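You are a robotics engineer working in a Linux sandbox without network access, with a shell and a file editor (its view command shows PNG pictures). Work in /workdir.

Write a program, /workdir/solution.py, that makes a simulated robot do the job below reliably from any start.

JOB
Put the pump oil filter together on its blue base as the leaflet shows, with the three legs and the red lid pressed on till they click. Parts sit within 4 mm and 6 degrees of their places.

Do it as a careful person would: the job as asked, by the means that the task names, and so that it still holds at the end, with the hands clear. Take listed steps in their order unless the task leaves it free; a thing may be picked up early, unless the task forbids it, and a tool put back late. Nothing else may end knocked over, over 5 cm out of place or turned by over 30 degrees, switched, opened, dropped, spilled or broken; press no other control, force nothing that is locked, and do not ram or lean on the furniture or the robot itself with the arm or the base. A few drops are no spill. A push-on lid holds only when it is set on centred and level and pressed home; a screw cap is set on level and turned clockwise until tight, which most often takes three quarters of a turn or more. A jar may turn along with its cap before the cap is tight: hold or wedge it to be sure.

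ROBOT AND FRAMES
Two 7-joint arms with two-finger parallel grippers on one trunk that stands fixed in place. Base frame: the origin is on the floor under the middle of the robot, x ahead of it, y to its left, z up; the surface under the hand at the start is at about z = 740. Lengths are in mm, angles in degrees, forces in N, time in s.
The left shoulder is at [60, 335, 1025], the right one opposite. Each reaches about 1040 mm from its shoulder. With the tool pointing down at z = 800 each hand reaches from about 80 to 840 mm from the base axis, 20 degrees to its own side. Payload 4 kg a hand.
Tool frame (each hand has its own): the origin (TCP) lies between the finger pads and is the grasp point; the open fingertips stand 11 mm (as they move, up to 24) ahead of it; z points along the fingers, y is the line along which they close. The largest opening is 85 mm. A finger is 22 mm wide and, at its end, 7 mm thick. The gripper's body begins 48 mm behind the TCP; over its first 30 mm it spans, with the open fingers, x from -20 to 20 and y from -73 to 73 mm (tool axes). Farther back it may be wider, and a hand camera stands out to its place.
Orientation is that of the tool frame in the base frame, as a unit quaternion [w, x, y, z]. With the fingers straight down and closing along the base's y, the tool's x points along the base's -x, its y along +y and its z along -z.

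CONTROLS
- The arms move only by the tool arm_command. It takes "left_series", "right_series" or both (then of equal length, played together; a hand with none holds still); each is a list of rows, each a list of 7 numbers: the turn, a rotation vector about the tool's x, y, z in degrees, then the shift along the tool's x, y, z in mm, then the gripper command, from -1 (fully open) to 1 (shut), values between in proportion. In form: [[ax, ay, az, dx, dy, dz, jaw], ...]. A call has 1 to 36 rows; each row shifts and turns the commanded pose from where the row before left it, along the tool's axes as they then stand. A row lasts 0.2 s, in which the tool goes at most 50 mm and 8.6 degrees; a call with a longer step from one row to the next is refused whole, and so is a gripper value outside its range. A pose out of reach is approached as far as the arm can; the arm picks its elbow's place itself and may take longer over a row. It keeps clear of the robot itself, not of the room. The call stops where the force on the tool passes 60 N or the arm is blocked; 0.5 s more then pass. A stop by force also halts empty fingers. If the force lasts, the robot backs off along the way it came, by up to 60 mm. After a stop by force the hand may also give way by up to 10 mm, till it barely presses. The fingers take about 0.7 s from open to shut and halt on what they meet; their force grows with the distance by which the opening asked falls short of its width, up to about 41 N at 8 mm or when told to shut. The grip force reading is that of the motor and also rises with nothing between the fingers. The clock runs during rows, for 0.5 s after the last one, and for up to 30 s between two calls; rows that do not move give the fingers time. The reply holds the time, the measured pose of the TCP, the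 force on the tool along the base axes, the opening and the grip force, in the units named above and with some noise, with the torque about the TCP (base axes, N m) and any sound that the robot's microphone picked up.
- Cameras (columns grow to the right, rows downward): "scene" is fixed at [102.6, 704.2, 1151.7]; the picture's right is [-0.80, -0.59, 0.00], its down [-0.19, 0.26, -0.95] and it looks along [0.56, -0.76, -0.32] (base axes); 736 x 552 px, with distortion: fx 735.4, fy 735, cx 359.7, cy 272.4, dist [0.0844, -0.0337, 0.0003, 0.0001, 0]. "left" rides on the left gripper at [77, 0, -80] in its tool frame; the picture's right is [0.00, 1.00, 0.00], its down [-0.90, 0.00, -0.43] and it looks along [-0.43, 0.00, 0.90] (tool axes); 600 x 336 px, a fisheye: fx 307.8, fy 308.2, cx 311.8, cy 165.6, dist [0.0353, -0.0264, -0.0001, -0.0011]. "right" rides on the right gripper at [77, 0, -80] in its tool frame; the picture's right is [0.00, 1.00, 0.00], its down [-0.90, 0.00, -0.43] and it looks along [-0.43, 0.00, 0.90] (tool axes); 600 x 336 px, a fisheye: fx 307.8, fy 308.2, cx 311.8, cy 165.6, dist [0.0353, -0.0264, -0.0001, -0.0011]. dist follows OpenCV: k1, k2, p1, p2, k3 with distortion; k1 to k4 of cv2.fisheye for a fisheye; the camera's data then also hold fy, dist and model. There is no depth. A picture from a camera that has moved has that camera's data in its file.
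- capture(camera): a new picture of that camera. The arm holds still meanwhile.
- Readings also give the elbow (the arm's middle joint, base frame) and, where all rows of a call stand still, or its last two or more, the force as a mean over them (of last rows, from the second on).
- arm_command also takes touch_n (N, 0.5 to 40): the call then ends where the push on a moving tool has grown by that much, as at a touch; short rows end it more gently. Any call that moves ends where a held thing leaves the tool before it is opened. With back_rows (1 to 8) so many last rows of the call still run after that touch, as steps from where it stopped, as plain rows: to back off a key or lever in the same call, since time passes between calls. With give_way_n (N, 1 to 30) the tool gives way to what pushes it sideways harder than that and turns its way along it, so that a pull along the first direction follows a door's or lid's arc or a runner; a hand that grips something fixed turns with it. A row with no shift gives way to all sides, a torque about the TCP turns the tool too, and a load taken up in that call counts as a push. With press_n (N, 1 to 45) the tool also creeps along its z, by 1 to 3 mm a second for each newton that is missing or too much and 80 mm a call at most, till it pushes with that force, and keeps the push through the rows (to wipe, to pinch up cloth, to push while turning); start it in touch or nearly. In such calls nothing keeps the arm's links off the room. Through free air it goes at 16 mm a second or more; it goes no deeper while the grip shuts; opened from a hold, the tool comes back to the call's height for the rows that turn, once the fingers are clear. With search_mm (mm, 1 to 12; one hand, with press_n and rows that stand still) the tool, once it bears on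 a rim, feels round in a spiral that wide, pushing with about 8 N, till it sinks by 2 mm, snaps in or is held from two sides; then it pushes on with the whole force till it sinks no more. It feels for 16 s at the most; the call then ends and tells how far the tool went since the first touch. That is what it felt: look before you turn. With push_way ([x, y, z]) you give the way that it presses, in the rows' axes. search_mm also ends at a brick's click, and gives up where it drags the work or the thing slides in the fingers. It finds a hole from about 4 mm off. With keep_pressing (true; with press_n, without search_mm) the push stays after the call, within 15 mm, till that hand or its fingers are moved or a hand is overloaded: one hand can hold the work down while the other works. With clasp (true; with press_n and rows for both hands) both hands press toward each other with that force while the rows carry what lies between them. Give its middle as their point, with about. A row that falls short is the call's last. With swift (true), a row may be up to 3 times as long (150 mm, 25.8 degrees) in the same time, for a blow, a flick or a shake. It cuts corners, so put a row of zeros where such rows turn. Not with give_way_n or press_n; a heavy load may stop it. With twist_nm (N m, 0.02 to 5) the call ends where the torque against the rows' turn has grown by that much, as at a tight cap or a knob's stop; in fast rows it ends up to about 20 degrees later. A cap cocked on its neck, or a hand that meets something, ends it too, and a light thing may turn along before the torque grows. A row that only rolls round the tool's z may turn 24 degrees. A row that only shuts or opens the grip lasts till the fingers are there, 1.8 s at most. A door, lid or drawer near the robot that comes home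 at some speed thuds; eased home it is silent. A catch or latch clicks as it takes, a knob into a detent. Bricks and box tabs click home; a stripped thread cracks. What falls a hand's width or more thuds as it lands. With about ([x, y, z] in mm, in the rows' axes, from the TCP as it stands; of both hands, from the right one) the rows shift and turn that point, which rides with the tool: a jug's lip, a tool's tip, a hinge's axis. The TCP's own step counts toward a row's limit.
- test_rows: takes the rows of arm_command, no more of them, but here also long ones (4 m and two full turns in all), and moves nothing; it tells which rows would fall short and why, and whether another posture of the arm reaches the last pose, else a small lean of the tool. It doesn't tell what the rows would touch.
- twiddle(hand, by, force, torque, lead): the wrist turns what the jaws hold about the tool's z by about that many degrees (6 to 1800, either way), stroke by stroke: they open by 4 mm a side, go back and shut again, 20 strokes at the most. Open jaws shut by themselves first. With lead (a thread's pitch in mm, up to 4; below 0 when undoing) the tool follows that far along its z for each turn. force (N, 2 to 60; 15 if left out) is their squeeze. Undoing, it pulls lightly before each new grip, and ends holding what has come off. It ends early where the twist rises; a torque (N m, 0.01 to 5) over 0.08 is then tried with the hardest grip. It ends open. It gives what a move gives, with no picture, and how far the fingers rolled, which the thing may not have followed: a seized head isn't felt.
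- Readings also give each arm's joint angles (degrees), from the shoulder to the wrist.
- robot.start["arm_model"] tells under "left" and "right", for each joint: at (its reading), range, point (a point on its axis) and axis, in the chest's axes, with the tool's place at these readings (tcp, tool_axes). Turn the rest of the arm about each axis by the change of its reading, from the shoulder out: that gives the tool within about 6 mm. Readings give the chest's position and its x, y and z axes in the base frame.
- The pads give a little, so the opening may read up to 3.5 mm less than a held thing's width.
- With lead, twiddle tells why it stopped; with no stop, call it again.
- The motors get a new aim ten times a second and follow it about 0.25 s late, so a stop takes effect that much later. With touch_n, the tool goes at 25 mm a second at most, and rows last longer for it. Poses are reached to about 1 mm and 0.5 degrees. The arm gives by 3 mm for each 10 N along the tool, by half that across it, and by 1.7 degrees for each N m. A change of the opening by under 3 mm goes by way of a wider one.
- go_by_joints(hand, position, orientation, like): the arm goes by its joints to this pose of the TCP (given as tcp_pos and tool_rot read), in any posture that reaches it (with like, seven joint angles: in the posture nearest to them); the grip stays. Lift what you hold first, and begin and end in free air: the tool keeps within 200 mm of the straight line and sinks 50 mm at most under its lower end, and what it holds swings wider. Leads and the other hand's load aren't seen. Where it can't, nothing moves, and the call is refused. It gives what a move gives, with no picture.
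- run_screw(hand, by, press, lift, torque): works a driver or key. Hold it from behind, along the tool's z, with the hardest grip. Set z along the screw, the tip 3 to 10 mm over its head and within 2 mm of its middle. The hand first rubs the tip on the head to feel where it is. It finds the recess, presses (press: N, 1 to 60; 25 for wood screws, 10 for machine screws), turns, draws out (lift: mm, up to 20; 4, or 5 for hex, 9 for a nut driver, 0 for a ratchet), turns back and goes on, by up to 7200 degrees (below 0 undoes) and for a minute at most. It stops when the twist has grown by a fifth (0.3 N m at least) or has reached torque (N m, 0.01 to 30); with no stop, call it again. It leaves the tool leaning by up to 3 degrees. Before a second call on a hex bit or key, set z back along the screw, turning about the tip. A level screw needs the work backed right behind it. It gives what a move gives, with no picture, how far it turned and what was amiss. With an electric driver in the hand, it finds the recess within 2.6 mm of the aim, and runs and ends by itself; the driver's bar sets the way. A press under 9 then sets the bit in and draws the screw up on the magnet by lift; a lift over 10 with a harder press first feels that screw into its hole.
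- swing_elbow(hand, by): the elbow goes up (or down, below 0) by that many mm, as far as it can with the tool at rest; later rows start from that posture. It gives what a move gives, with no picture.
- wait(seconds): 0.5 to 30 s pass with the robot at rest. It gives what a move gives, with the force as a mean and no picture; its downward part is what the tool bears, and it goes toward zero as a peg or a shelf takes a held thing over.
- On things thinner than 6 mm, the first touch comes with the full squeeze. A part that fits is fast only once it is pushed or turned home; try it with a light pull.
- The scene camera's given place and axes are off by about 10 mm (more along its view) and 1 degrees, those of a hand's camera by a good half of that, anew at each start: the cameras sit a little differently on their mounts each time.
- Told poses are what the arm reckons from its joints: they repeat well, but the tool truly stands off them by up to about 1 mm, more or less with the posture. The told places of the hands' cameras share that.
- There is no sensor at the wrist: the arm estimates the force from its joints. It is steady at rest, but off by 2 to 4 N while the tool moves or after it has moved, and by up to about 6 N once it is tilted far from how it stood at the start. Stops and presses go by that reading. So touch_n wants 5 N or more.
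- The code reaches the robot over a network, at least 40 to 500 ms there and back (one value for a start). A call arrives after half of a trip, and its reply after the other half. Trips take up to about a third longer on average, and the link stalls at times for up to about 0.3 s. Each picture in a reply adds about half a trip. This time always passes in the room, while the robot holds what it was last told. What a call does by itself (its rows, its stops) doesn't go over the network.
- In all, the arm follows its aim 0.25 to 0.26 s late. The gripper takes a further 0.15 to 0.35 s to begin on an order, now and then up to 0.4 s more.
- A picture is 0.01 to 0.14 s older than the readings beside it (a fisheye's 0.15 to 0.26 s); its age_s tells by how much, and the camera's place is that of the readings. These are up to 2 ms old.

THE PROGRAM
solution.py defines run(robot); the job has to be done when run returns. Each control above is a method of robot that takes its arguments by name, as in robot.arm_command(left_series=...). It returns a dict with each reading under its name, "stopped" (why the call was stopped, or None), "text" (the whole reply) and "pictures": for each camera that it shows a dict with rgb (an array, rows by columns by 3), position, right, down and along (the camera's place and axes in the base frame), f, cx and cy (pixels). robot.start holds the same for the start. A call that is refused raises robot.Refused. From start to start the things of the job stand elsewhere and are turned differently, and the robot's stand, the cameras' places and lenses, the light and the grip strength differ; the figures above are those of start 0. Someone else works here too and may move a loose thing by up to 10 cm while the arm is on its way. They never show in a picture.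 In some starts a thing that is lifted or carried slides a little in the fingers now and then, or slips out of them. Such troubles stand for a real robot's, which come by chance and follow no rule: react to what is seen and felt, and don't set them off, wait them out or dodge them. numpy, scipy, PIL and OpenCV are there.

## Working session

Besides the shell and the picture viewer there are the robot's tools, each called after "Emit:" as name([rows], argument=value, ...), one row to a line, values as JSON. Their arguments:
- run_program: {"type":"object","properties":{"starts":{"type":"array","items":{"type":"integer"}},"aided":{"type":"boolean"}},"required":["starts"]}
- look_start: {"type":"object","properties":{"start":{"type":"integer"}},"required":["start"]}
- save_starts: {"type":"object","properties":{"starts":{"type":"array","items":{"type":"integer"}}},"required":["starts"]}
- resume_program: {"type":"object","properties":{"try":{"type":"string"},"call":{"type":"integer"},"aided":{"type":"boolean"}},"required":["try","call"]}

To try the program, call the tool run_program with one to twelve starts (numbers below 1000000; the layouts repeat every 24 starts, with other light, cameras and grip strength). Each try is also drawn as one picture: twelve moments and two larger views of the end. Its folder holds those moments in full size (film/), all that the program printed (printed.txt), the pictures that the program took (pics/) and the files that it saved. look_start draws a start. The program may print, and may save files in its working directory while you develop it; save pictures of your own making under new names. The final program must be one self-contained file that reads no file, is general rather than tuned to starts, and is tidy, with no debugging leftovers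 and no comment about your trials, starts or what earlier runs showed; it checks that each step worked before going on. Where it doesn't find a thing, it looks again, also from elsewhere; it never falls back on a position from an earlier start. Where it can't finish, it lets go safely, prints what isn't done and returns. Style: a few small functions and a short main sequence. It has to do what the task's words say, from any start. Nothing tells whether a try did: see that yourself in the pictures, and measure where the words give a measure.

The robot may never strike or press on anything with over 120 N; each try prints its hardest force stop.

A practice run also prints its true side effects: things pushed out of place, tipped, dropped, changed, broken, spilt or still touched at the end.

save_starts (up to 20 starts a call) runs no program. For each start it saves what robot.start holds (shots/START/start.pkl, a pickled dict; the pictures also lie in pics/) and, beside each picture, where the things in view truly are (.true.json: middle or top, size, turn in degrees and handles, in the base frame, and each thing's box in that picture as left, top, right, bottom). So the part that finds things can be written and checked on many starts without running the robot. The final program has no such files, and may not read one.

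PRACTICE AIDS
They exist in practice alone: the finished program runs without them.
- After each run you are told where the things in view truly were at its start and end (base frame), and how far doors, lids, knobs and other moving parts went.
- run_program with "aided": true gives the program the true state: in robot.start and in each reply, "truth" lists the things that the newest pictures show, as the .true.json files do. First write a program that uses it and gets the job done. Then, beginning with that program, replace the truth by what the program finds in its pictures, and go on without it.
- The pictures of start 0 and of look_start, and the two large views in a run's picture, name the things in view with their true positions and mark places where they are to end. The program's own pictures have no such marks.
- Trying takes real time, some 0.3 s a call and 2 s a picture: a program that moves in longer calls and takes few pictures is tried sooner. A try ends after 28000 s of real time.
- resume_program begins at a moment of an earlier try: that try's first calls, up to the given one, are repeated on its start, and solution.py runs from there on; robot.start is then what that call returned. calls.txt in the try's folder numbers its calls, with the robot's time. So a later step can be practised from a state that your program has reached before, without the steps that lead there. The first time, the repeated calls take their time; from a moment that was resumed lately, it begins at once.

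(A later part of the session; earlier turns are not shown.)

```bash
cd /workdir && cat src/task.py
```

```text
# ---------------------------------------------------------------- planning a grasp

# Ways to hold a part: its width there, the fingertips' height over its foot, the extra opening, a cost.
HOLDS = dict(beaker=[(55, 52, 22, 0)], cup=[(54, 58, 22, 0)], lid=[(60, 2, 22, 0)], bracket=[(27, 1.5, 20, 0)],
             strainer=[(44, 2, 22, 0)], cartridge=[(44, 38, 22, 0)], spreader=[(44, 2, 22, 0)],
             leg=[(16, height, room, abs(height - 64) / 8 + 12 - room)
                  for height in (0, 16, 32, 48, 64, 72, 80) for room in (12, 6)],
             funnel=[(56, 40, 22, 0), (10, 1, 24, 0)])
Grasp = namedtuple('Grasp', 'tool width opening cost')
Place = namedtuple('Place', 'pose lean')
SPINS = np.array([spin(a) for a in range(0, 360, 15)])
HOPELESS = 120


def grasps(name):
    """All the ways to hold a part, each with the tool's pose in the part's frame."""
    lugs = [spin(a) @ pose((52, 0, 0), (0, 0, b)) for a in PIN_ANGLES for b in (0, 180)]
    sites, steepest = [np.eye(4)] if name in ROUND else lugs, 136 if name in TILTS else 32
    for (width, height, room, cost), site, pitch in product(HOLDS[name], sites, range(-steepest, steepest + 1, 8)):
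        slant = abs(np.sin(np.radians(pitch)))
        if (height > 1) == (abs(pitch) < 100) or name != 'funnel':
            for deeper in (0, 6) if slant > 0.6 else (0,):
                tool = site @ hand((0, 0, height + 11 * slant), 0, pitch) @ up(deeper - fingertip(width))
                yield Grasp(tool, width, width + room, cost + 2 * (pitch < 0) + 6 * slant ** 2 * (deeper == 0))


def easiest(arm, name, place, tool, gap, relief, since=None):
    """Cost and pose of the part for the best way to have it at a place with the tool so placed on it."""
    T = place.pose
    if name in ROUND and tilt_of(T) % 170 > 10:
        T = pose(T[:3, 3], (0, 0, np.degrees(np.arctan2(T[1, 2], T[0, 2])))) @ tip_over(tilt_of(T))
    turned = T @ (SPINS if name in ROUND else SPINS[:1])
    turned = turned[(turned @ tool)[:, 2, 2] < -np.cos(np.radians(place.lean))]
    if not len(turned):
        return np.inf, T
    poses = turned @ tool
    slant = 6 * (1 - poses[:, 2, 2] ** 2) + 60 * poses[:, 2, 1] ** 2
    cost = arm.strain(up(25) @ poses) + relief.crowding(poses, gap) + slant
    if since is not None:
        cost += abs(wrap(heading_of(poses) - heading_of(since))) / 60
    return cost.min(), turned[cost.argmin()]


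def stopovers(part, relief, socket):
    """Places at which a part can be put down on its way, to be taken up anew."""
    free = [relief.free_spot(np.array(p)) for p in (part.pose[:2, 3], (520, 250), (520, 0), (520, -250))]
    tilts = (80,) if part.name == 'funnel' else TILTS.get(part.name, (0,))[:2]
    rests = [spin(a) @ resting(part.name, tilt) for tilt in tilts
             for a in range(0, 1 if part.name in ROUND and tilt == 0 else 360, 60)]
    places = [Place(spot @ rest, 54) for spot in free for rest in rests]
    return [Place(socket, 34)] * (part.name == 'funnel') + places


# ---------------------------------------------------------------- the job

class Part:
    """A piece of the kit. It belongs at a place on its host, is let go so far over that, and may need pressing."""

    def __init__(self, name, host=None, place=(0, 0, 0), drop=0, force=0):
        self.name, self.host, self.offset, self.drop, self.force = name, host, pose(place), drop, force
        self.pose, self.seated, self.pressed = None, False, False
        self.tries, self.extra_presses, self.misses = 0, 0, []

    @property
    def seat(self):
        return self.host.pose @ self.offset

    @property
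    def done(self):
        return self.seated and (self.pressed or not self.force)

    @property
    def stands(self):
        return tilt_of(self.pose) < 4

    @property
    def not_at(self):
        """Mask of the places where the part has twice been sought in vain."""
        return sum(norm(GRID - place, axis=2) < 50 for place in self.misses) > 1

    def miss(self):
        self.misses.append(middle(self.name, self.pose)[:2])
        self.pose, self.seated = None, False
        raise Mishap(f'the {self.name} is not where it was')

    def is_at(self, T, shift=3.5, turn=5):
        off = inv(T) @ self.pose
        return norm(off[:3, 3]) < shift and (tilt_of(off) if self.name in ROUND else norm(turn_of(off))) < turn


def leaflet(base):
    """The parts in the order in which the leaflet puts them on the base."""
    bracket = Part('bracket', base, (0, 0, 117))
    cup = Part('cup', bracket, (0, 0, -14))
    lid = Part('lid', cup, (0, 0, 77), force=35)
    return [Part('beaker', base, (0, 0, 11)), *[Part('leg', base, (*pin, 11), force=25) for pin in PINS], bracket, cup,
            Part('strainer', cup, (0, 0, 4), drop=82), Part('cartridge', cup, (0, 0, 14), drop=37),
            Part('spreader', cup, (0, 0, 66), drop=20), lid, Part('funnel', lid, (0, 0, 9))]


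# Scores of a fit, and two rounds of stations (x, y, pitch) from which each hand looks over its side of the table.
SURE, LIKELY, FAIR = 0.62, 0.5, 0.4
SURVEYS = (((470, 220, 10), (600, 200, 25), (740, 200, 25)),
           ((440, 400, 10), (720, 380, 25), (700, 30, 25), (450, 30, 10)))


class Bench:
    """What is known of the things on the table, and the looks that keep it up to date."""

    def __init__(self, robot):
        self.arms = Arm(robot, 'left'), Arm(robot, 'right')
        self.base, self.rack = Part('base'), Part('rack')
        self.parts, self.clutter, self.first_views = leaflet(self.base), np.zeros(GRID.shape[:2]), {}

    def things(self, *but):
        return [(p.name, p.pose) for p in (self.base, self.rack, *self.parts) if p.pose is not None and p not in but]

    def around(self, part):
        return [(name, T) for name, T in self.things(part) if norm(T[:2, 3] - part.pose[:2, 3]) < 160]

    def relief(self, *but):
        return Relief(self.things(*but), self.clutter)

    def make_way(self, arm):
        for other in self.arms:
            if other is not arm or other.twisted:
                other.park()

    def overview(self, arm, stations):
        self.make_way(arm)
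        arm.jaw = -1.0
        views = [arm.look_from(hand((x, y * arm.sign, 1040), 0, pitch), arm.aloft()) for x, y, pitch in stations]
        for station, view in zip(stations, views):
            view.before = self.first_views.setdefault((arm.side, station), view)
        return views

    def calibrate(self, arm):
        """Find how the camera really sits on the hand from looks at the base; returns an overview."""
        for stations in SURVEYS * 2:
            overview = self.overview(arm, stations)
            fit, base = max(map(sight_base, overview), key=lambda f: f[0])
            if fit > LIKELY:
                turns = (0, 25, 340), (-90, 0, 290), (0, 10, 280), (90, 0, 290)
                close = [arm.look_from(arm.facing(middle('base', base), *turn)) for turn in turns]
                if fit_mount(overview + close):
                    return overview
        raise Mishap('the base was not found')

    def survey(self, views=()):
        """Find everything anew, and look from elsewhere for what doesn't show."""
        views, missing = list(views), [self.base, self.rack, *self.parts]
        for stations in [()] * bool(views) + list(SURVEYS):
            views += [view for arm in self.arms if stations for view in self.overview(arm, stations)]
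            missing = [part for part in missing if not self.find(part, views)]
            if not missing:
                break
        if not self.clutter.any():
            self.clutter = clutter_of(views, self.things())

    def find(self, part, views):
        if part.seated or part is self.base and part.pose is not None:
            return part.seated or self.follow_base(views)
        others = self.things(part)
        if part.name == 'leg' and part.pose is None and self.rack.pose is not None:
            part.pose = self.rack.pose @ pose((*RACK_PINS[self.parts.index(part) - 1], 12))
        fit, T = (0, None) if part.pose is None else recheck(part.name, part.pose, views, others)
        part.pose = T if fit > LIKELY and not claimed(part.name, T, others) else None
        if fit < SURE or part.pose is None:
            better, T = self.search(part, views)
            part.pose = T if part.pose is None or better > fit + 0.2 else part.pose
        return part.pose is not None

    def search(self, part, views):
        """Score and pose of a lost part; it is looked for first in what has changed since the start."""
        others, loose = self.things(part), self.things(part, self.base, self.rack)
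        news = [v.news().without(loose) for v in views if v.before not in (None, v)]
        for looks, enough in ((news, FAIR), (views, LIKELY)):
            fit, T = detect(part.name, looks, others, self.clutter + part.not_at) if looks else (0, None)
            if fit > enough:
                return fit, T
        part.misses.clear()
        return 0, None

    def follow_base(self, views, held=None):
        """Bring the base's pose up to date, and with it all that is seated."""
        seated = [p for p in self.parts if p.seated]
        for mark in [p for p in seated if p.name == 'bracket'] + [self.base]:
            others = [(p.name, p.pose) for p in self.parts if p in seated and p is not mark or p is held]
            above = [thing for thing in others if middle(*thing)[2] > middle(mark.name, mark.pose)[2]]
            fit, T = recheck(mark.name, mark.pose, [v.without(above) for v in views], others)
            if fit > (FAIR if mark.is_at(T) else SURE):
                break
        else:
            fit, T = detect('base', views, others)
            if fit < LIKELY:
                return False
        shift = T @ inv(mark.pose)
        for part in (self.base, *seated):
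            part.pose = shift @ part.pose
        return True

    def confirm(self, part, view):
        """Measure a part that should be under the hand, and tell whether it is; a lying leg hardly shows from there."""
        if part.name == 'leg' and not part.stands:
            return True
        fit, T = recheck(part.name, part.pose, [view], self.around(part))
        if fit < SURE and not part.stands:
            return fit > 0.25
        there = fit > FAIR and part.is_at(T, 6, 10)
        part.pose = T if there else part.pose
        return there

    def close_ups(self, target, way):
        """Three looks from a row of places over the target, by the arm that gets there best."""
        steps = np.array([pose((0, along, 0)) for along in (-90, 0, 90)])
        rows = [(arm, arm.facing(target, (way - arm.bearing(pose(target))) % 180 - 90, pitch, 170) @ steps)
                for arm in self.arms for pitch in (0, 25)]
        arm, row = min(rows, key=lambda r: r[0].strain(r[1]).sum())
        self.make_way(arm)
        arm.jaw, views = -1.0, []
        for T in row:
            arm.travel(T, self.relief())
            views.append(arm.look())
        return views

    def look_closer(self, part):
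        """Measure a part that is not upright from near by, where its two ends can be told apart."""
        spot, way = middle(part.name, part.pose), np.degrees(np.arctan2(*part.pose[1::-1, 2]))
        views = self.close_ups(spot, way)
        fit, T = fit_leg(part.pose, views, Relief(self.things(part))) if part.name == 'leg' else (0, None)
        if fit < FAIR:
            halfway = part.pose @ up(BODIES[part.name][:, 2].max() / 2)
            ways = [part.pose, halfway @ FLIP @ inv(halfway) @ part.pose]
            ways += [pose((*spot[:2], 0), (0, 0, way + turn)) @ resting(part.name, tilt)
                     for tilt in TILTS.get(part.name, (0,))[:2] for turn in ((0, 180) if tilt else (0,))]
            fit, T = likeliest([settle(part.name, T, views, self.around(part)) for T in ways])
        if fit < FAIR:
            part.miss()
        part.pose = T

    def inspect(self, arm, part):
        """Look from two sides whether the part sits in its place."""
        aside = 90 * arm.pose[:3, 1] * np.copysign(1, arm.sign * arm.pose[1, 1]) + (0, 0, 60)
        views = [arm.look(), arm.look_from(pose(aside) @ arm.pose)]
        self.follow_base(views)
        part.pose, others = part.seat, self.around_seat(part)
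        fits = [refine(part.name, up(z) @ part.seat, views, (2, 2, 3, 0.5, 0.5, 1), others) for z in (0, 4, 8, 14)]
        fit, part.pose = best_of(part.name, fits, views, others, 0.03)
        seen = fit > FAIR and part.pose[2, 3] > part.seat[2, 3] - 4
        part.seated = seen and part.is_at(part.seat, 7 if part.drop or part.force and not part.pressed else 3.5)
        part.pose = part.pose if seen else None

    def look_at_seat(self, part):
        """See whether a part that shows nowhere else has got into its place."""
        arm = self.arms[int(part.seat[1, 3] < 0)]
        self.make_way(arm)
        arm.travel(hand(part.seat[:3, 3] + (0, 0, 120)), self.relief())
        self.inspect(arm, part)

    def around_seat(self, part):
        return [(p.name, p.pose) for p in (self.base, *self.parts) if p is self.base or p.seated and p is not part]

    def in_the_way(self, part):
        """A loose part that rests on this one, overhangs it or takes up its seat."""
        for other in self.parts:
            if other is not part and not other.seated and other.pose is not None and other.tries < 3:
                relief = Relief([(other.name, other.pose)])
                above = middle(other.name, other.pose)[2] > middle(part.name, part.pose)[2]
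                for T in [part.seat] + [part.pose] * int(above):
                    body = BODIES[part.name][at(T, BODIES[part.name])[:, 2] > TABLE - 1]
                    if relief.overlap(T[None], body)[2 if other.name == 'funnel' else 0, 0] > 3:
                        return other


def plan(bench, part, goal):
    """Arm, grasp, the part's pose as grasped, and place for the first carry on the cheapest way to the goal.

    With no goal, the part is only to be set aside."""
    here, there = bench.relief(), bench.relief(part)
    options = list(product(bench.arms, grasps(part.name)))
    whim = np.random.default_rng(part.tries).uniform(0, min(2 * part.tries - 2, 8), len(options))

    def costs(place):
        return np.array([easiest(arm, part.name, place, g.tool, g.width + 12, there)[0] + g.cost / 2
                         for arm, g in options])

    picks = [easiest(arm, part.name, Place(part.pose, 54), g.tool, g.opening, here) for arm, g in options]
    first = np.array([cost + g.cost / 2 for (cost, T), (arm, g) in zip(picks, options)]) + whim
    places, table = [goal] * bool(goal), [costs(goal)] if goal else []
    rest = np.zeros(len(places))
    if not goal or (first + table[0]).min() > 30:
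        places += stopovers(part, there, bench.rack.pose @ pose((*SOCKET, 12.7)))
        table = np.array(table + [costs(place) for place in places[len(table):]])
        hops = (table[:, None] + table).min(2) + 20
        rest = np.array([1000.0 * (p is not goal) if goal else 20.0 * (tilt_of(p.pose) > 10) for p in places])
        for _ in range(2):
            rest = np.minimum(rest, (hops + rest).min(1))
    total = first + table + rest[:, None]
    place, option = np.unravel_index(total.argmin(), total.shape)
    if (first + table)[place, option] > HOPELESS * part.tries:
        raise Mishap(f'there is no way to take the {part.name}')
    return *options[option], picks[option][1], places[place]


def take(bench, arm, part, grasp):
    """Close the hand on the part, after seeing from above and from between the fingers that it is there."""
    bench.make_way(arm)
    arm.jaw = max(1 - 2 * grasp.opening / 85, -1)
    arm.travel(up(60) @ part.pose @ grasp.tool, bench.relief())
    if not bench.confirm(part, arm.look()):
        part.miss()
    goal = part.pose @ grasp.tool
    if arm.move(arm.reachable(up(45) @ goal), up(20) @ goal, goal, step=5, touch_n=8):
        raise Mishap(f'the hand met something on its way to the {part.name}')
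    if not bench.confirm(part, arm.look()) and part.stands:
        raise Mishap(f'the {part.name} is not between the fingers')
    if not part.is_at(arm.pose @ inv(grasp.tool), 1.2, 3):
        arm.move(part.pose @ grasp.tool, step=2, touch_n=8)
    arm.grip(0)
    if abs(arm.gap - grasp.width) > 5:
        raise Mishap(f'the fingers missed the {part.name}')
    held = inv(arm.pose) @ part.pose
    arm.held, arm.width, arm.clicked = pose((0, -(held @ grasp.tool)[1, 3], 0)) @ held, arm.gap, False


def watch(arm, part):
    """See how the part now sits in the fingers; a leg only mirrors them, so its slide is left to the touch."""
    view = arm.look()
    if arm.gap < 0.9 * arm.width:
        raise Mishap(f'the {part.name} slipped out')
    part.pose = view.tool @ arm.held
    if part.name != 'leg':
        part.pose = in_fingers(part.name, part.pose, view)[1]
        arm.held = inv(view.tool) @ part.pose
    return view


def bring(bench, arm, part, where):
    """Carry the part to just over the place that where() gives, checking both by eye; returns the aim.

    There is no aim if the base has gone or the arm doesn't get there."""
    hidden = False
    for turn in range(7):
        relief = bench.relief(part)
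        aim = easiest(arm, part.name, where(), inv(arm.held), arm.gap + 12, relief, arm.pose)[1]
        off = at(arm.pose @ arm.held, BODIES[part.name][::20]) - at(aim, BODIES[part.name][::20])
        if turn and abs(off[:, :2]).max() < 2 + turn / 2:
            return aim
        arm.travel(aim @ inv(arm.held), relief, at(arm.held, BODIES[part.name][::7]))
        view = watch(arm, part)
        if norm(aim[:2, 3] - bench.base.pose[:2, 3]) < 70 and not hidden:
            hidden = not bench.follow_base([view], part)
            if hidden:
                arm.move(arm.reachable(up(20) @ arm.pose @ pose((0, 70, 0))), step=20)
                view = watch(arm, part)
                if not bench.follow_base([view], part):
                    return None
            if part.host is not bench.base and part.host.seated:
                host = part.host
                host.pose = refine(host.name, host.pose, [view], (0.2, 0.2, 0.01, 0.01, 0.01, 0.01), bench.around(host))
    return None


def lower(arm, part, aim, touch, feel):
    """Lower the part to the aim, or with touch till it bears; tells whether it got there."""
    def short():
        return (arm.pose @ arm.held - aim)[2, 3]

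    goal, on_table = aim @ inv(arm.held), at(aim, BODIES[part.name])[:, 2].min() < TABLE + 1
    arm.move(up(short() - 3) @ goal, step=5)
    arm.move(up(-20 * touch) @ goal, step=3, touch_n=8)
    if norm((arm.pose - goal)[:2, 3]) > 8:
        return False
    for last in (False, True):
        if short() > 2.5 and not arm.clicked:
            watch(arm, part)
        if arm.clicked or short() < (33 if on_table else 6 if part.force else 3):
            return True
        if last or not (feel or part.name == 'leg'):
            return False
        arm.send([[0] * 6] * 3, press_n=part.force or 10, search_mm=4, push_way=[float(c) for c in -arm.pose[2, :3]])


def put(bench, arm, part, where, touch=True):
    """Get the held part to the place that where() gives; tells whether that worked."""
    for attempt in range(3):
        aim = bring(bench, arm, part, where)
        if aim is None:
            break
        if lower(arm, part, aim, touch, attempt > 0):
            part.pose = aim
            return True
    return False


def press(arm, part):
    """Press till it clicks; a part that sits in its place and stays silent twice more has clicked before."""
    if not arm.clicked:
        arm.move(up(-26) @ arm.pose, step=2, touch_n=part.force)
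    part.extra_presses = part.extra_presses + 1 if part.seated else 0
    part.pressed = arm.clicked or part.extra_presses > 1


def shift(bench, part, to_seat):
    """Carry a part once: to its seat, or else to a place on the way there or out of the way."""
    def seat():
        return Place(up(part.drop) @ part.seat, 34)

    part.tries += 1
    if not part.stands and not part.seated:
        bench.look_closer(part)
    goal = seat() if to_seat else None
    arm, grasp, part.pose, place = plan(bench, part, goal)
    start, home = Place(part.pose, 54), place is goal
    try:
        take(bench, arm, part, grasp)
        if not (part.seated or put(bench, arm, part, seat if home else lambda: place, not (home and part.drop))):
            put(bench, arm, part, lambda: start)
            raise Mishap(f'the {part.name} did not go into its place')
        if home and part.force:
            press(arm, part)
    finally:
        arm.grip(max(grasp.width + 12, arm.gap))
        arm.rise(70)
        if home and norm((arm.pose @ inv(grasp.tool) - part.seat)[:2, 3]) < 40:
            bench.inspect(arm, part)


def assemble(bench, part):
    """Get one part seated, through whatever goes amiss on the way."""
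    for _ in range(12):
        try:
            if any(p.pose is None for p in (part, bench.base, bench.rack)):
                raise Mishap(f'the {part.name} has to be looked for')
            other = None if part.seated else bench.in_the_way(part)
            shift(bench, other or part, other is None)
        except Mishap as mishap:
            print(mishap)
            bench.survey()
            if part.pose is None and bench.base.pose is not None:
                bench.look_at_seat(part)
        if part.done:
            return True
    return False


def run(robot):
    bench = Bench(robot)
    try:
        bench.survey([view for arm in bench.arms for view in bench.calibrate(arm)])
        all(assemble(bench, part) for part in bench.parts)
    except (Mishap, robot.Refused) as mishap:
        print(mishap)
    bench.make_way(None)
    undone = [part.name for part in bench.parts if not part.done]
    print('Not done: ' + ', '.join(undone) if undone else 'The filter is put together.')
```

```bash
cd /workdir && cat src/shapes.py src/geo.py; cat t29.py; cat dev.py; cat build.sh; cat ed.py
```

```text
# ---------------------------------------------------------------- the kit

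def raster(*outlines):
    """Test for lying well inside the outlines (even-odd rule)."""
    image = np.zeros((1200, 1200), np.uint8)
    cv2.fillPoly(image, [np.round(o * 4 + 600).astype(np.int32) for o in outlines], 1)
    image = cv2.erode(image, np.ones((5, 5))) > 0
    return lambda a, b: image[tuple(np.clip(c * 4 + 600.5, 0, 1199).astype(int) for c in (b, a))]


def strokes(starts, ends, spacing=3.0):
    """Evenly spread points on straight lines, and the lines' directions there."""
    length = norm(ends - starts, axis=1)
    total = np.cumsum(length)
    s = np.arange(spacing / 2, total[-1], spacing)
    i = np.searchsorted(total, s)
    way = (ends - starts)[i] / length[i, None]
    return ends[i] - (total[i] - s)[:, None] * way, way


class Lathe:
    """Turned piece: a profile of (radius, height) corners, from the foot outward and up."""

    def __init__(self, *profile, centre=(0, 0), clear=False, shiny=False):
        self.profile, self.centre = np.array(profile, float), np.array([*centre, 0.0])
        self.clear, self.shiny = clear, shiny
        self.filled = raster(np.r_[self.profile, self.profile[::-1] * (-1, 1)] if profile[0][0] == 0 else self.profile)
        rings = [(circle(r, count=int(10 + 1.6 * r)), r, z) for r, z in profile if r]
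        self.points = np.vstack([lifted(c, z) for c, r, z in rings]) + self.centre
        self.ways = np.vstack([lifted(c[:, ::-1] * (-1, 1) / r, 0) for c, r, z in rings])

    def holds(self, P):
        return self.filled(np.hypot(P[..., 0] - self.centre[0], P[..., 1] - self.centre[1]), P[..., 2])

    def edges(self, eye, sky):
        """The rings and the flanks; of a shiny piece on its side, only the band that mirrors the ceiling shows."""
        e, lines, band = eye - self.centre, [], self.shiny and abs(sky[2]) < 0.5
        facing = np.arctan2(*(e / norm(e[:2]) + band * sky)[1::-1])
        for (r0, z0), (r1, z1) in zip(self.profile, self.profile[1:]):
            c = 0.87 if band else (r0 + (r1 - r0) / max(z1 - z0, 1e-3) * (e[2] - z0)) / (norm(e[:2]) + 1e-6)
            if z1 > z0 + 3 and abs(c) < 1:
                for a in facing + np.arccos(c) * np.array([-1, 1]):
                    lines.append([(r * np.cos(a), r * np.sin(a), z) for r, z in ((r0, z0), (r1, z1))])
        if not lines:
            return self.points, self.ways
        points, ways = strokes(*(np.array(lines) + self.centre).transpose(1, 0, 2))
        rings = self.ways @ (-np.sin(facing), np.cos(facing), 0) > (0.87 if band else -2)
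        return np.r_[self.points[rings], points], np.r_[self.ways[rings], ways]


class Plate:
    """Flat piece: an outline, and any holes, drawn up from the foot."""
    clear = False

    def __init__(self, height, *outlines):
        self.height, self.filled = height, raster(*outlines)
        corners = [lifted(o, z) for o in outlines for z in (0, height)]
        self.points, self.ways = strokes(np.vstack(corners), np.vstack([np.roll(c, -1, 0) for c in corners]))

    def holds(self, P):
        return self.filled(P[..., 0], P[..., 1]) & (abs(P[..., 2] - self.height / 2) < self.height / 2 - 0.3)

    def edges(self, eye, sky):
        return self.points, self.ways


def box(x0, x1, y0, y1):
    return np.array([(x0, y0), (x1, y0), (x1, y1), (x0, y1)], float)


def disc(height):
    return Lathe((5, 0), (22, 0), (22, height), (6.8, height), (5, height - 2))


def bracket_outline():
    pieces = []
    for a, b in zip(PIN_ANGLES, (*PIN_ANGLES[1:], PIN_ANGLES[0] + 360)):
        pieces += [at(spin(a), lifted(circle(13, -88, 88, 15) + (62, 0), 0))[:, :2], circle(36, a + 23.5, b - 23.5, 16)]
    return np.vstack(pieces)


PIN_ANGLES = (-25, 90, 205)
PINS = [at(spin(a), (62, 0, 0))[:2] for a in PIN_ANGLES]
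RACK_PINS = [(0, -45), (0, 0), (0, 45)]
SOCKET = (0, -105)
SHAPES = dict(
    base=[Plate(10.2, box(-74.8, 74.8, -52.6, 82.1)), Lathe((32.9, 10), (32.9, 14.5), (28.3, 14.5), (28.3, 10)),
          *[Lathe((0, 10), (3, 10), (3, 27), (0, 27), centre=p) for p in PINS]],
    rack=[Plate(12.2, box(-28, 28, -134.8, 65.2)), Lathe((15, 12), (15, 32), (6.5, 32), (6.5, 12), centre=SOCKET),
          *[Lathe((0, 12), (3, 12), (3, 28), (0, 28), centre=p) for p in RACK_PINS]],
    bracket=[Plate(9, bracket_outline(), circle(28), *[circle(4.8, count=12) + p for p in PINS])],
    beaker=[Lathe((0, 0), (25.2, 0), (27.7, 2), (27.7, 78.3), (25, 78.3), (25, 3.5), (0, 3.5))],
    leg=[Lathe((0, 0), (8, 1), (8, 105.8), (4, 105.8), (4, 119), (2, 122), (0, 122), shiny=True)],
    cup=[Lathe((26.5, 23), (30.2, 23), (30.2, 26.5), (26.5, 26.5)), Lathe((0, 4), (4, 4), (4, 76), (0, 80)),
         Lathe((0, 0), (26.8, 3), (27, 86), (24, 86), (0, 4), clear=True)],
    strainer=[disc(10)], cartridge=[disc(52.2)], spreader=[disc(10)],
    lid=[Lathe((0, 9), (27, 9), (27, 0), (29.9, 0), (29.9, 13), (12, 13), (12, 28), (8.6, 28), (6.5, 26), (0, 9))],
    funnel=[Lathe((3.5, 0), (4.7, 0), (5.5, 19.3), (10, 19.3), (10, 23), (28.1, 45.4), (28.1, 56), (26.4, 56),
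                  (26.4, 45.4), (3.5, 21))])


# Colour against the table's wood (brightness, red - green, yellow - blue), then its spread.
TINTS = dict(base=(-.43, -.32, -.62, .3, .13, .2), rack=(.12, -.12, -.26, .25, .05, .08),
             bracket=(-.71, -.11, -.27, .25, .06, .1), beaker=(-.2, -.07, -.15, .3, .04, .07),
             leg=(-.14, -.09, -.21, .3, .05, .09), cup=(-.3, .06, .3, .25, .06, .14),
             strainer=(-.4, .11, .57, .4, .08, .18), cartridge=(-.03, -.05, -.08, .25, .03, .06),
             spreader=(-.45, -.5, -.14, .3, .2, .14), lid=(-.45, .65, .17, .35, .22, .16),
             funnel=(-.81, .45, .66, .35, .13, .2))
# The mirror-like legs and the clear cup show only so much of their outlines.
FAINT = dict(leg=0.77, cup=0.83)
# The tilts at which a part can come to rest.
TILTS = dict(beaker=(0, 90, 180), leg=(0, 90), cup=(0, 93, 180), cartridge=(0, 90), funnel=(0, 63, 180))
ROUND = set(SHAPES) - {'base', 'rack', 'bracket'}


def filling(piece, spacing):
    low, high = piece.points.min(0), piece.points.max(0)
    points = np.mgrid[tuple(slice(a + 0.5, b, spacing) for a, b in zip(low, high))].reshape(3, -1).T
    return points[piece.holds(points)]


BODIES = {name: np.vstack([(0, 0, 0), *[np.r_[p.points, filling(p, 2)] for p in pieces]])
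          for name, pieces in SHAPES.items()}
CORES = {name: np.random.default_rng(0).choice(filling(pieces[0], 1.3), 5000) for name, pieces in SHAPES.items()}


def middle(name, T):
    return at(T, CORES[name].mean(0))


def swatch(name, T):
    """Points of a part that show its colour; a standing leg's flanks only mirror the table."""
    return lifted(circle(6), 105.8) if name == 'leg' and abs(T[2, 2]) > 0.5 else CORES[name][:60]


def has_room(name, T, others, share=0.02):
    """Whether a part could be there without reaching into the table, or by more than that share into others."""
    P = at(T, CORES[name][:500])
    inside = [piece.holds(at(inv(O), P)) for other, O in others for piece in SHAPES[other]]
    return at(T, BODIES[name])[:, 2].min() > TABLE - 2.5 and np.sum(inside) < share * len(P)


def tilt_of(T):
    return angle_between(T[:3, 2], np.array([0, 0, 1]))


def resting(name, tilt):
    """The pose of a part that rests on the table at that tilt, with its middle over the origin."""
    T = tip_over(tilt)
    return pose((*-middle(name, T)[:2], TABLE - at(T, BODIES[name])[:, 2].min())) @ T
"""Put the pump oil filter together on its base, in the order of its leaflet.

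Each part has a small solid model, which is fitted to the edges and colours in the hand cameras' pictures.
A part is taken, looked at in the fingers, lowered by touch and checked in its place; what has moved or fallen
is looked for anew. Lengths are in mm, angles in degrees, and poses are 4 x 4 matrices in the base frame.
"""
from collections import namedtuple
from contextlib import suppress
from copy import copy
from functools import cache
from itertools import product

import cv2
import numpy as np
from numpy.linalg import inv, norm
from scipy import ndimage
from scipy.optimize import differential_evolution, least_squares
from scipy.spatial import cKDTree
from scipy.spatial.transform import Rotation

TABLE = 740.0


# ---------------------------------------------------------------- poses

def pose(p=(0, 0, 0), turn=(0, 0, 0)):
    """4 x 4 pose from a place and a rotation vector in degrees."""
    T = np.eye(4)
    T[:3, :3] = cv2.Rodrigues(np.radians(np.array(turn, float)))[0]
    T[:3, 3] = p
    return T


def turn_of(T):
    return Rotation.from_matrix(T[:3, :3]).as_rotvec(degrees=True)


def at(T, points):
    return np.asarray(points) @ T[:3, :3].T + T[:3, 3]


def up(height):
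    return pose((0, 0, height))


def spin(angle):
    return pose(turn=(0, 0, angle))


def tip_over(angle):
    return pose(turn=(0, angle, 0))


def wrap(angle):
    return (angle + 180) % 360 - 180


def angle_between(a, b):
    return np.degrees(np.arctan2(norm(np.cross(a, b)), a @ b))


def circle(radius, start=0, end=360, count=48):
    a = np.radians(np.linspace(start, end, count, endpoint=end - start < 360))
    return radius * np.c_[np.cos(a), np.sin(a)]


def lifted(xy, z):
    return np.c_[xy, np.broadcast_to(z, len(xy))]


FLIP = pose(turn=(180, 0, 0))
from dev import *
V=load('runs/023_start101',lambda s:s['n']<=48)
T=pose((579,-124,740));ims=[];L=[]
for v in V:
    P=at(T,CORES['cartridge'][:60])
    if v.shows(P).mean()>.5:
        col=v.sample(v.colour,v.pixels(P)[None])[0]
        top=v.sample(v.colour,v.pixels(at(T,lifted(circle(14),52)))[None])[0]
        px,nm=v.trace(T,*v.outline('cartridge',T))
        print(v.n,v.hand,v.tag[-1],f"score {score('cartridge',T,[v]):.2f} like {v.likeness('cartridge',P).mean():.2f} edge {v.contrast(px[None],nm[None],0).mean():.2f}",np.median(col,0),np.median(top,0),'wood',v.wood)
        ims.append(v.picture['rgb']);L.append(str(v.n))
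print(recheck('cartridge',T,V)[0])
sheet(ims[:9],'tmp/a.png',3,labels=L[:9])
import pickle,glob,json,time,sys
exec(''.join(open(f'/workdir/src/{n}.py').read() for n in ('geo','shapes','see','move','task')))
from sheet import sheet
np.set_printoptions(precision=2,suppress=True,linewidth=200)
NAMES={'filter base':'base','catch beaker':'beaker','cup bracket':'bracket','filter cup':'cup','brass strainer':'strainer','paper cartridge':'cartridge','spreader disc':'spreader','filter lid':'lid','oil funnel':'funnel','stand leg':'leg'}
NOM=pose((77,0,-80))@tip_over(-25.45)@spin(90)
def tpose(t):
    n=NAMES[t['name']];T=pose((*t['centre'][:2],t['foot_top_z'][0]),(0,0,t['yaw'] if n in('base','bracket') else 0))
    return T@pose((0,{'base':-14.5,'bracket':-17.9}.get(n,0),0))
def truth(tr): return [(NAMES[t['name']],tpose(t),t['tilt']) for t in tr or [] if t['name'] in NAMES]
def load_old(d,M,keep=lambda t:True):
    S=pickle.load(open(d+'/shots.pkl','rb'));V=[];W={}
    for s in S:
        if s['pic']['rgb'].shape[0]!=336 or not(s['tag']=='over' or keep(s['tag'])): continue
        h=s['hand'];T=camera_pose(s['pic'])@inv(NOM);T[:3,3]=s['last'][h+'_tcp_pos']
        v=View(s['pic'],T,s['last'][h+'_finger_gap'],M[h],W.get(h));W[h]=v.wood;v.tag=s['tag'];v.hand=h;v.truth=truth(s['truth']);V.append(v)
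    return V
def load(d,keep=lambda s:True):
    D=pickle.load(open(d+'/dev.pkl','rb'));V=[]
    for s in D['shots']:
        if keep(s):
            v=View(s['pic'],s['tool'],s['gap'],D['mounts'][s['hand']],s['wood']);v.n=s['n'];v.tag=s['tag'];v.hand=s['hand'];v.things=s['things'];v.truth=truth(s['truth']);v.raw=s['truth'];V.append(v)
    return V
def draw(v,things,scale=2,mask=False,occl=True):
    im=cv2.resize(v.picture['rgb'],None,fx=scale,fy=scale,interpolation=cv2.INTER_CUBIC)
    for i,(n,T) in enumerate(things):
        px,_=v.trace(T,*v.outline(n,T,things[:i]+things[i+1:] if occl else ()))
        for p,o in zip(px,v.sample(v.open,px[None])[0] if len(px) else []):
            if o>.5: cv2.circle(im,tuple(np.round(((p+.5)*scale-.5)*16).astype(int)),12,(255,0,255),-1,cv2.LINE_AA,4)
    if mask:
        c,_=cv2.findContours(cv2.resize(v.open,None,fx=scale,fy=scale).round().astype(np.uint8),cv2.RETR_LIST,cv2.CHAIN_APPROX_NONE);cv2.drawContours(im,c,-1,(0,255,255),1)
    return im
def score(n,T,V,o=()): return match(n,T[None],V,o)[0]
class Fake:
    def __init__(s): s.start=pickle.load(open('/workdir/shots/0/start.pkl','rb'))
#!/bin/bash
cd /workdir/src; cat geo.py shapes.py see.py move.py task.py $( [ -n "$1" ] && echo log.py ) $( [ "$1" = drop ] && echo drop.py ) > ../solution.py; cd ..; python -c "import solution" && wc -l solution.py
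def sub(f,*pairs):
    s=open('/workdir/src/'+f).read()
    for a,b in zip(pairs[::2],pairs[1::2]):
        assert s.count(a)==1,(f,a,s.count(a))
        s=s.replace(a,b)
    open('/workdir/src/'+f,'w').write(s)
def between(f,a,b,new):
    s=open('/workdir/src/'+f).read();i=s.index(a);j=s.index(b,i+1) if b else len(s)
    open('/workdir/src/'+f,'w').write(s[:i]+new+s[j:])
```

```bash
cd /workdir && cat src/move.py; cat src/log.py; ls runs | sed 's/_start.*//' | uniq -c; cat t27.py; cat lost.py; cat mkbench.py
```

```text
# ---------------------------------------------------------------- room to move

@cache
def hull(gap):
    """Points on the outside of the hand, in the tool's frame."""
    sections = (0, (0, 7), 11), (18, (8,), 11), (36, (14,), 13), (46, (22, 31), 14), (60, (31,), 20)
    fingers = [(x, side * (gap / 2 + out), fingertip(gap) - back) for back, outs, wide in sections
               for side in (-1, 1) for out in outs for x in np.linspace(-wide, wide, 5)]
    palm = [(x, y, -48) for x in (-20, 0, 20) for y in range(-48, 49, 8)]
    camera = [(x, y, z) for x, z in ((45, -62), (65, -62), (85, -66), (105, -78)) for y in range(-40, 41, 10)]
    return np.vstack([fingers, palm, camera, *[lifted(circle(50, count=22), z) for z in range(-82, -260, -14)]])


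class Relief:
    """How high things stand on the table, once for each of a row of margins around them."""
    MARGINS = np.array([0, 2, 4, 6, 10, 22])

    def __init__(self, things, clutter=0):
        top = np.float32(np.zeros(GRID.shape[:2]) + clutter)
        for name, T in things:
            P = at(T, BODIES[name])
            np.maximum.at(top, cells(P), P[:, 2])
        discs = [np.uint8(np.hypot(*np.mgrid[-n:n + 1, -n:n + 1]) < n + 0.5) for n in self.MARGINS // CELL]
        self.tops = np.maximum([cv2.dilate(top, d) + min(m / 2, 3) for d, m in zip(discs, self.MARGINS)], TABLE)

    def overlap(self, poses, body):
        """For each margin and pose: by how much the body would have to rise to be clear."""
        P = body @ np.swapaxes(poses[:, :3, :3], 1, 2) + poses[:, None, :3, 3]
        return (self.tops[(slice(None), *cells(P))] - P[..., 2]).max(2)

    def crowding(self, poses, gap):
        overlap = self.overlap(poses, hull(round(gap)))
        return (100, 30, 8, 3, 1, 0) @ np.clip(overlap / 2, 0, 1) + 20 * np.maximum(overlap[0], 0)

    def free_spot(self, near):
        room = ndimage.distance_transform_edt(self.tops[1] <= TABLE) * CELL
        handy = (abs(GRID - (560, 0)) < (150, 330)).all(2)
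        merit = handy * (np.minimum(room, 100) - 0.15 * norm(GRID - near, axis=2) + 1000)
        return pose((*GRID.reshape(-1, 2)[merit.argmax()], 0))


def clutter_of(views, things):
    """Heights for whatever else covers the wood, taken to lean back from its front edge as a leaflet does."""
    P = np.dstack([GRID, np.full(GRID.shape[:2], TABLE)])
    bare = np.any([v.shows(P) * (1 - v.likeness(None, P)) > 0.5 for v in views], axis=0)
    bare = ndimage.binary_opening(bare, np.ones((11, 11)))
    covered = ~bare & (bare.cumsum(0) > 20) & (Relief(things).tops[-1] <= TABLE)
    covered = ndimage.binary_opening(covered, np.ones((5, 5)))
    rows = np.arange(len(covered))[:, None]
    depth = (rows - np.maximum.accumulate(rows * ~covered)) * CELL
    return covered * (TABLE + np.minimum(15 + 2 * depth, 270))


# ---------------------------------------------------------------- the arms

class Mishap(Exception):
    """Things are not as they were thought to be."""


def hand(p, heading=0, pitch=0):
    """Tool pose with the fingers down; at heading 0 the camera is on the far side, and pitch swings it up."""
    return pose(p, (0, 0, heading)) @ tip_over(-pitch) @ FLIP


def heading_of(T):
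    return np.degrees(np.arctan2(T[..., 1, 0] + T[..., 0, 1], T[..., 0, 0] - T[..., 1, 1]))


def camera_pose(picture):
    T = pose(picture['position'])
    T[:3, :3] = Rotation.from_matrix(np.transpose([picture[k] for k in ('right', 'down', 'along')])).as_matrix()
    return T


class Arm:
    """One arm with its gripper and camera."""
    UPPER, FORE, HAND = 421, 314, 309
    EASY_JOINTS = [-35, 9, -20, 97, 3, 75, 16]

    def __init__(self, robot, side):
        self.robot, self.side, self.reply = robot, side, robot.start
        self.sign = 1 if side == 'left' else -1
        self.shoulder = np.add(robot.start['chest position'], (60, 335 * self.sign, 0))
        self.told_mount = inv(self.pose) @ camera_pose(robot.start['pictures'][side])
        self.mount, self.wood, self.jaw = self.told_mount.copy(), None, -1.0
        self.held, self.width, self.clicked = None, 0, False

    @property
    def pose(self):
        T = pose(self.reply[self.side + '_tcp_pos'])
        T[:3, :3] = Rotation.from_quat(np.roll(self.reply[self.side + '_tool_rot'], -1)).as_matrix()
        return T

    @property
    def gap(self):
        return self.reply[self.side + '_finger_gap']

    @property
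    def joints(self):
        return self.reply[self.side + '_joint angles']

    @property
    def twisted(self):
        """Whether the wrist has flipped over, which leaves it little room to roll."""
        return self.joints[5] < 0 or abs(self.joints[4]) > 100

    def look(self):
        picture = self.robot.capture(camera=self.side)['pictures'][self.side]
        tool = camera_pose(picture) @ inv(self.told_mount)
        tool[:3, 3] = self.pose[:3, 3]
        view = View(picture, tool, self.gap, self.mount, self.wood)
        self.wood = view.wood
        return view

    def bearing(self, T):
        return np.degrees(np.arctan2(T[..., 1, 3] - self.shoulder[1], T[..., 0, 3] - self.shoulder[0]))

    def wrist(self, T):
        return T[..., :3, 3] - self.HAND * T[..., :3, 2] - self.shoulder

    def strain(self, poses):
        """Cost of a stack of tool poses: long reach, a straight or overbent wrist, and much roll."""
        (x, y, z), (tx, ty, tz) = self.wrist(poses).T, poses[:, :3, 2].T
        out, reach = np.hypot(x, y), np.sqrt(x * x + y * y + z * z)
        corner = np.clip((self.FORE ** 2 + reach ** 2 - self.UPPER ** 2) / (2 * self.FORE * reach), -1, 1)
        bend = np.degrees(np.arctan2(z, out) - np.arccos(corner) - np.arctan2(tz, (x * tx + y * ty) / out))
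        lean = np.degrees(np.arcsin((x * ty - y * tx) / out))
        roll = abs(wrap(heading_of(poses) - self.bearing(poses)))
        excess = np.array([(reach - 680) / 20, (25 - np.hypot(np.maximum(bend, 0), lean)) / 5, -bend / 6,
                           (bend - 100) / 4, roll / 90, (roll - 140) / 10, -self.sign * poses[:, 1, 3] / 200])
        return (np.maximum(excess, 0) ** 2).sum(0) + 1000 * ((reach < 290) | (reach > 722) | (roll > 160))

    def reachable(self, T):
        """The pose, drawn in toward the shoulder if it is too far out."""
        x, y, z = self.wrist(T)
        return pose(np.array([x, y, 0]) * min(np.sqrt(715 ** 2 - z * z) / np.hypot(x, y) - 1, 0)) @ T

    def path(self, goals, step):
        """Poses through the goals, with the wrist rolling the way round that its joint allows."""
        def coordinates(T, about):
            heading = about + wrap(heading_of(T) - about)
            return np.r_[T[:3, 3], heading, turn_of(spin(-heading) @ T @ FLIP)]

        roll = -self.sign * self.joints[6]
        stops = [coordinates(self.pose, self.bearing(self.pose) + roll)]
        stops += [coordinates(T, self.bearing(T)) for T in goals]
        counts = [int(max(norm(d[:3]) / step, norm(d[3:]) / 7)) + 2 for d in np.diff(stops, axis=0)]
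        return [pose(x[:3], (0, 0, x[3])) @ pose(turn=x[4:]) @ FLIP
                for a, b, count in zip(stops, stops[1:], counts) for x in np.linspace(a, b, count)[1:]]

    def send(self, rows, **options):
        """Play rows of turns and shifts; tells whether something stopped them."""
        rows = [[*map(float, row), self.jaw] for row in rows]
        for first in range(0, len(rows), 36):
            self.reply = self.robot.arm_command(**{self.side + '_series': rows[first:first + 36]}, **options)
            self.clicked |= 'snap' in str(self.reply.get('heard'))
            if self.reply['stopped']:
                return True
        return False

    def move(self, *goals, step=40, **options):
        poses = [self.pose, *self.path(goals, step)]
        steps = [inv(A) @ B for A, B in zip(poses, poses[1:])]
        return self.send([[*turn_of(D), *D[:3, 3]] for D in steps] + [[0] * 6] * 2, **options)

    def rise(self, height):
        self.move(self.reachable(up(height) @ self.pose), step=20)

    def grip(self, gap):
        self.jaw = float(np.clip(1 - 2 * gap / 85, -1, 1))
        self.send([[0] * 6])

    def travel(self, goal, relief, load=None):
        """Go to the goal, or as near over it as the relief allows; a load is kept low all the way."""
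        poses = np.array([self.pose, *self.path([goal], 15)])
        body = hull(self.gap) if load is None else np.r_[hull(self.gap), load]
        clear = poses[:, 2, 3] + relief.overlap(poses, body)[-1] + (40 if load is None else 32)
        apart = abs(np.arange(len(poses)) - np.arange(len(poses))[:, None])
        heights = np.maximum(clear - 20 * np.maximum(apart - 1, 0), goal[2, 3] if load is None else 0).max(1)
        if load is None:
            heights[:] = max(*heights, min(poses[0, 2, 3], goal[2, 3] + 100))
        route = [self.reachable(up(z - T[2, 3]) @ T) for z, T in zip(heights, poses)]
        end = self.reachable(up(max(clear[-1] - goal[2, 3], 0)) @ goal)
        return self.move(*(route[0], route[-1]) if load is None else route, end, step=40 if load is None else 22)

    def park(self):
        """Go to the side, out of the other arm's way, and back into an easy posture."""
        home = hand((400, 450 * self.sign, 1050))
        if norm(self.pose - home) < 10 and not self.twisted:
            return
        self.move(self.aloft(), home)
        with suppress(self.robot.Refused):
            if self.twisted:
                self.reply = self.robot.go_by_joints(hand=self.side, position=home[:3, 3].tolist(),
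                                                     orientation=[0, 1, 0, 0], like=self.EASY_JOINTS)
            self.reply = self.robot.swing_elbow(hand=self.side, by=100)

    def aloft(self):
        return self.reachable(up(max(1030 - self.pose[2, 3], 0)) @ self.pose)

    def look_from(self, T, *via):
        self.move(*via, self.reachable(T))
        return self.look()

    def facing(self, target, roll, pitch, distance):
        """Tool pose from which the camera sees the target above the fingers."""
        heading = self.bearing(pose(target)) + roll
        ahead = at(hand((0, 0, 0), heading, pitch) @ self.mount, (0, -0.15 * distance, distance))
        return hand(target - ahead, heading, pitch)


# ======== development wrapper (not part of the final program)
import pickle, time, traceback
np.set_printoptions(precision=1, suppress=True, linewidth=220)
NAMES={'filter base':'base','catch beaker':'beaker','cup bracket':'bracket','filter cup':'cup','brass strainer':'strainer','paper cartridge':'cartridge','spreader disc':'spreader','filter lid':'lid','oil funnel':'funnel','stand leg':'leg'}
LOG=[];SHOTS=[];TRUTH=[];CLOCK=[0,0];BENCH=[]
def log(*a): LOG.append(f'{CLOCK[1]:3d} {CLOCK[0]:6.1f} '+' '.join(map(str,a)))
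def tru(name,T):
    if T is None: return 'None'
    lo,hi=at(T,BODIES[name]).min(0),at(T,BODIES[name]).max(0);c=(lo+hi)/2
    if name in('base','bracket'): c=at(T,(0,14.5 if name=='base' else 17.9,5))
    s=f'{name}@{T[:3,3]} t{tilt_of(T):.1f}'
    m=[t for t in TRUTH if NAMES.get(t['name'])==name]
    if m:
        t=min(m,key=lambda t:norm(np.array(t['centre'][:2])-c[:2]))
        s+=f" ERR{np.r_[c[:2]-t['centre'][:2],lo[2]-t['foot_top_z'][0]]} t{t['tilt']}"
    return s
def hook(owner,name,after):
    f=owner[name] if isinstance(owner,dict) else getattr(owner,name)
    def g(*a,**k):
        r=f(*a,**k)
        try: after(r,*a,**k)
        except Exception: log('LOGERR',traceback.format_exc())
        return r
    owner.__setitem__(name,g) if isinstance(owner,dict) else setattr(owner,name,g)
class Spy:
    def __init__(s,r): s.r=r;s.start=r.start;s.Refused=r.Refused
    def __getattr__(s,n):
        def f(**k):
            r=getattr(s.r,n)(**k);CLOCK[0]=r.get('clock',CLOCK[0]);CLOCK[1]+=1
            if n=='capture': TRUTH[:]=r.get('truth') or []
            elif n in('swing_elbow','go_by_joints'): log('  swing',n,r[k['hand']+'_elbow'],np.round(r[k['hand']+'_joint angles']).astype(int))
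            else:
                h='left' if 'left_series' in k else 'right';import sys
                st=str(r['stopped']);st='touch' if 'as much as was' in st else st[:70]
                who=[x.name for x in traceback.extract_stack()[-6:-1] if x.name not in('g','send','move','f')][-2:]
                log(' ',h[0],'.'.join(who),len(k[h+'_series']),{a:b for a,b in k.items() if 'series' not in a} or '',np.array(r[h+'_tcp_pos']),'F',np.array(r[h+'_ft_force']),'gap',r[h+'_finger_gap'],'q',np.round(r[h+'_joint angles']).astype(int),'' if st=='None' else 'STOP '+st,r.get('heard') or '')
            return r
        return f
def shot(v,arm):
    b=BENCH[0]
    SHOTS.append(dict(n=CLOCK[1],hand=arm.side,pic=v.picture,tool=v.tool,gap=v.gap,wood=v.wood,truth=list(TRUTH),tag=[x.name for x in traceback.extract_stack()[-7:-2] if x.name!='g'][-2:],things=[(n,T.copy()) for n,T in b.things()]))
G=globals()
hook(Arm,'look',shot)
hook(Bench,'__init__',lambda r,b,robot:BENCH.append(b))
hook(G,'fit_mount',lambda r,v:log('MOUNT',r,v[0].mount[:3,3],np.round(turn_of(inv(pose((77,0,-80))@tip_over(-25.45)@spin(90))@v[0].mount),2).tolist()))
hook(G,'detect',lambda r,n,v,o=(),c=0:len(v)>1 and log('detect',f'{r[0]:.2f}',tru(n,r[1])))
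hook(G,'recheck',lambda r,n,T,v,o=():traceback.extract_stack()[-3].name!='settle' and log('recheck',f'{r[0]:.2f}',tru(n,r[1]),'moved',r[1][:3,3]-T[:3,3]))
hook(G,'in_fingers',lambda r,n,T,v:log('in_fingers',f'{r[0]:.2f}',tru(n,r[1]),'moved',r[1][:3,3]-T[:3,3]))
hook(G,'plan',lambda r,b,p,g:log('== PLAN',p.name,r[0].side,'grasp',r[1].tool[:3,3],f'lean {180-tilt_of(r[2]@r[1].tool):.0f} head {heading_of(r[2]@r[1].tool):.0f}','seat' if r[3] is g else f'to {r[3].pose[:3,3]} t{tilt_of(r[3].pose):.0f}'))
hook(G,'lower',lambda r,a,p,aim,t,f:log('lower',r,'off',(a.pose@a.held)[:3,3]-aim[:3,3],tru(p.name,aim)))
hook(Bench,'inspect',lambda r,b,a,p:log('INSPECT',r,p.seated,p.pressed,tru(p.name,p.pose),'off',p.pose is not None and p.pose[:3,3]-p.seat[:3,3]))
hook(Bench,'look_closer',lambda r,b,p:log('CLOSER',tru(p.name,p.pose)))
hook(G,'settle',lambda r,n,T,v,o=():'look_closer' in [x.name for x in traceback.extract_stack()] and log('settle',f'{r[0]:.2f}',tru(n,r[1])))
hook(G,'fit_leg',lambda r,T,v,o:log('fit_leg',f'{r[0]:.2f}',tru('leg',r[1])))
hook(G,'best_of',lambda r,n,*a,**k:traceback.extract_stack()[-3].name=='inspect' and log('seatfit',n,f'{r[0]:.2f}'))
real_run=run
def print(*a):
    import builtins;log('!!',*a);builtins.print(f'{CLOCK[1]}:',*a)
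def run(robot):
    t=time.process_time()
    try: real_run(Spy(robot))
    finally:
        log('cpu',time.process_time()-t)
        open('log.txt','w').write('\n'.join(LOG)+'\n')
        pickle.dump(dict(shots=SHOTS,mounts={a.side:a.mount for a in BENCH[0].arms} if BENCH else {}),open('dev.pkl','wb'))
      1 003
      1 004
      1 005
      1 006
      1 007
      2 008
     12 009
      2 010
      1 011
      2 012
     12 013
     12 014
     12 015
      8 016
      8 017
      8 018
      1 019
      8 020
     12 021
     12 022
      4 023
from t20 import *
for i in range(int(sys.argv[1]),len(C),2):
    c=C[i]
    try: b,part,V=bench_of(c,None);t0=time.time();fit,T=b.search(part,V)
    except Exception as e: print(i,'skip',repr(e)[:60]);continue
    print(i,c['d'][5:],c['n'],c['name'],c['t']['centre'],c['t']['tilt'],f'{fit:.2f}',err(c['name'],T,c['t']),f'{time.time()-t0:.0f}s',flush=True)
from dev import *
C=pickle.load(open('tmp/lost.pkl','rb'))
def mk(c,S): 
    V=[View(s['pic'],s['tool'],s['gap'],c['mounts'][s['hand']],s['wood']) for s in S]
    for v,s in zip(V,S): v.hand=s['hand'];v.n=s['n']
    return V
def views(c):
    F=mk(c,c['first']);V=mk(c,c['shots'][:6])
    for v in V: v.before=min(F,key=lambda f:norm(f.tool-v.tool))
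    cl=clutter_of(F,c['shots'][0]['things'])
    return V,cl
def err(n,T,t):
    if T is None: return 'None'
    P=at(T,BODIES[n]);return f"{norm((P.min(0)+P.max(0))/2-t['centre']):4.0f} t{tilt_of(T):3.0f}"
if __name__=='__main__':
  for i in map(int,sys.argv[1:]):
    c=C[i];V,cl=views(c);n=c['name'];o=c['others']
    moved=[(m,T) for m,T in o if m not in('base','rack')]
    N=[v.news().without(moved) for v in V]
    t0=time.time();b=detect(n,N,o,cl);t1=time.time()
    a=detect(n,V,o,cl) if 'OLD' in __import__('os').environ else (0,None)
    print(i,c['d'][5:],n,c['t']['tilt'],f'old {a[0]:.2f}',err(n,a[1],c['t']),f'| new {b[0]:.2f}',err(n,b[1],c['t']),f'{t1-t0:.0f}s',flush=True)
from dev import *
import os
cases=[]
for d in sorted(sum([glob.glob(f'runs/{r}_start*') for r in sys.argv[2:]],[])):
    D=pickle.load(open(d+'/dev.pkl','rb'));S=D['shots']
    groups=[];last=-9
    for s in S:
        if 'overview' in s['tag'] and s['n']>int(sys.argv[1]):
            if s['n']-last>7: groups.append([])
            groups[-1].append(s);last=s['n']
    first=[s for s in S if 'overview' in s['tag'] and s['n']<=int(sys.argv[1])]
    seen=set()
    for g in groups:
        tr={}
        for s in g:
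            for t in s['truth']:
                if t['name'] in NAMES: tr[(NAMES[t['name']],*np.round(np.array(t['centre'])/6))]=t
        things=g[0]['things']
        def cen(n,T):
            P=at(T,BODIES[n]);return (P.min(0)+P.max(0))/2
        ok=[(n,T) for n,T in things if n in('rack','base') or any(k[0]==n and norm(cen(n,T)-t['centre'])<(25 if n in('bracket','funnel') else 7) for k,t in tr.items()) or not any(k[0]==n for k in tr)]
        for k,t in tr.items():
            n=k[0]
            if n!='base' and not any(m==n and norm(cen(n,T)-t['centre'])<(25 if n in('bracket','funnel') else 7) for m,T in ok) and k not in seen:
                seen.add(k);cases.append(dict(d=d,n=g[0]['n'],name=n,t=t,others=ok,shots=g,first=first,mounts=D['mounts']))
                print(len(cases)-1,d[5:],g[0]['n'],len(g),n,t['centre'],t['tilt'])
pickle.dump(cases,open('tmp/lost.pkl','wb'))
```

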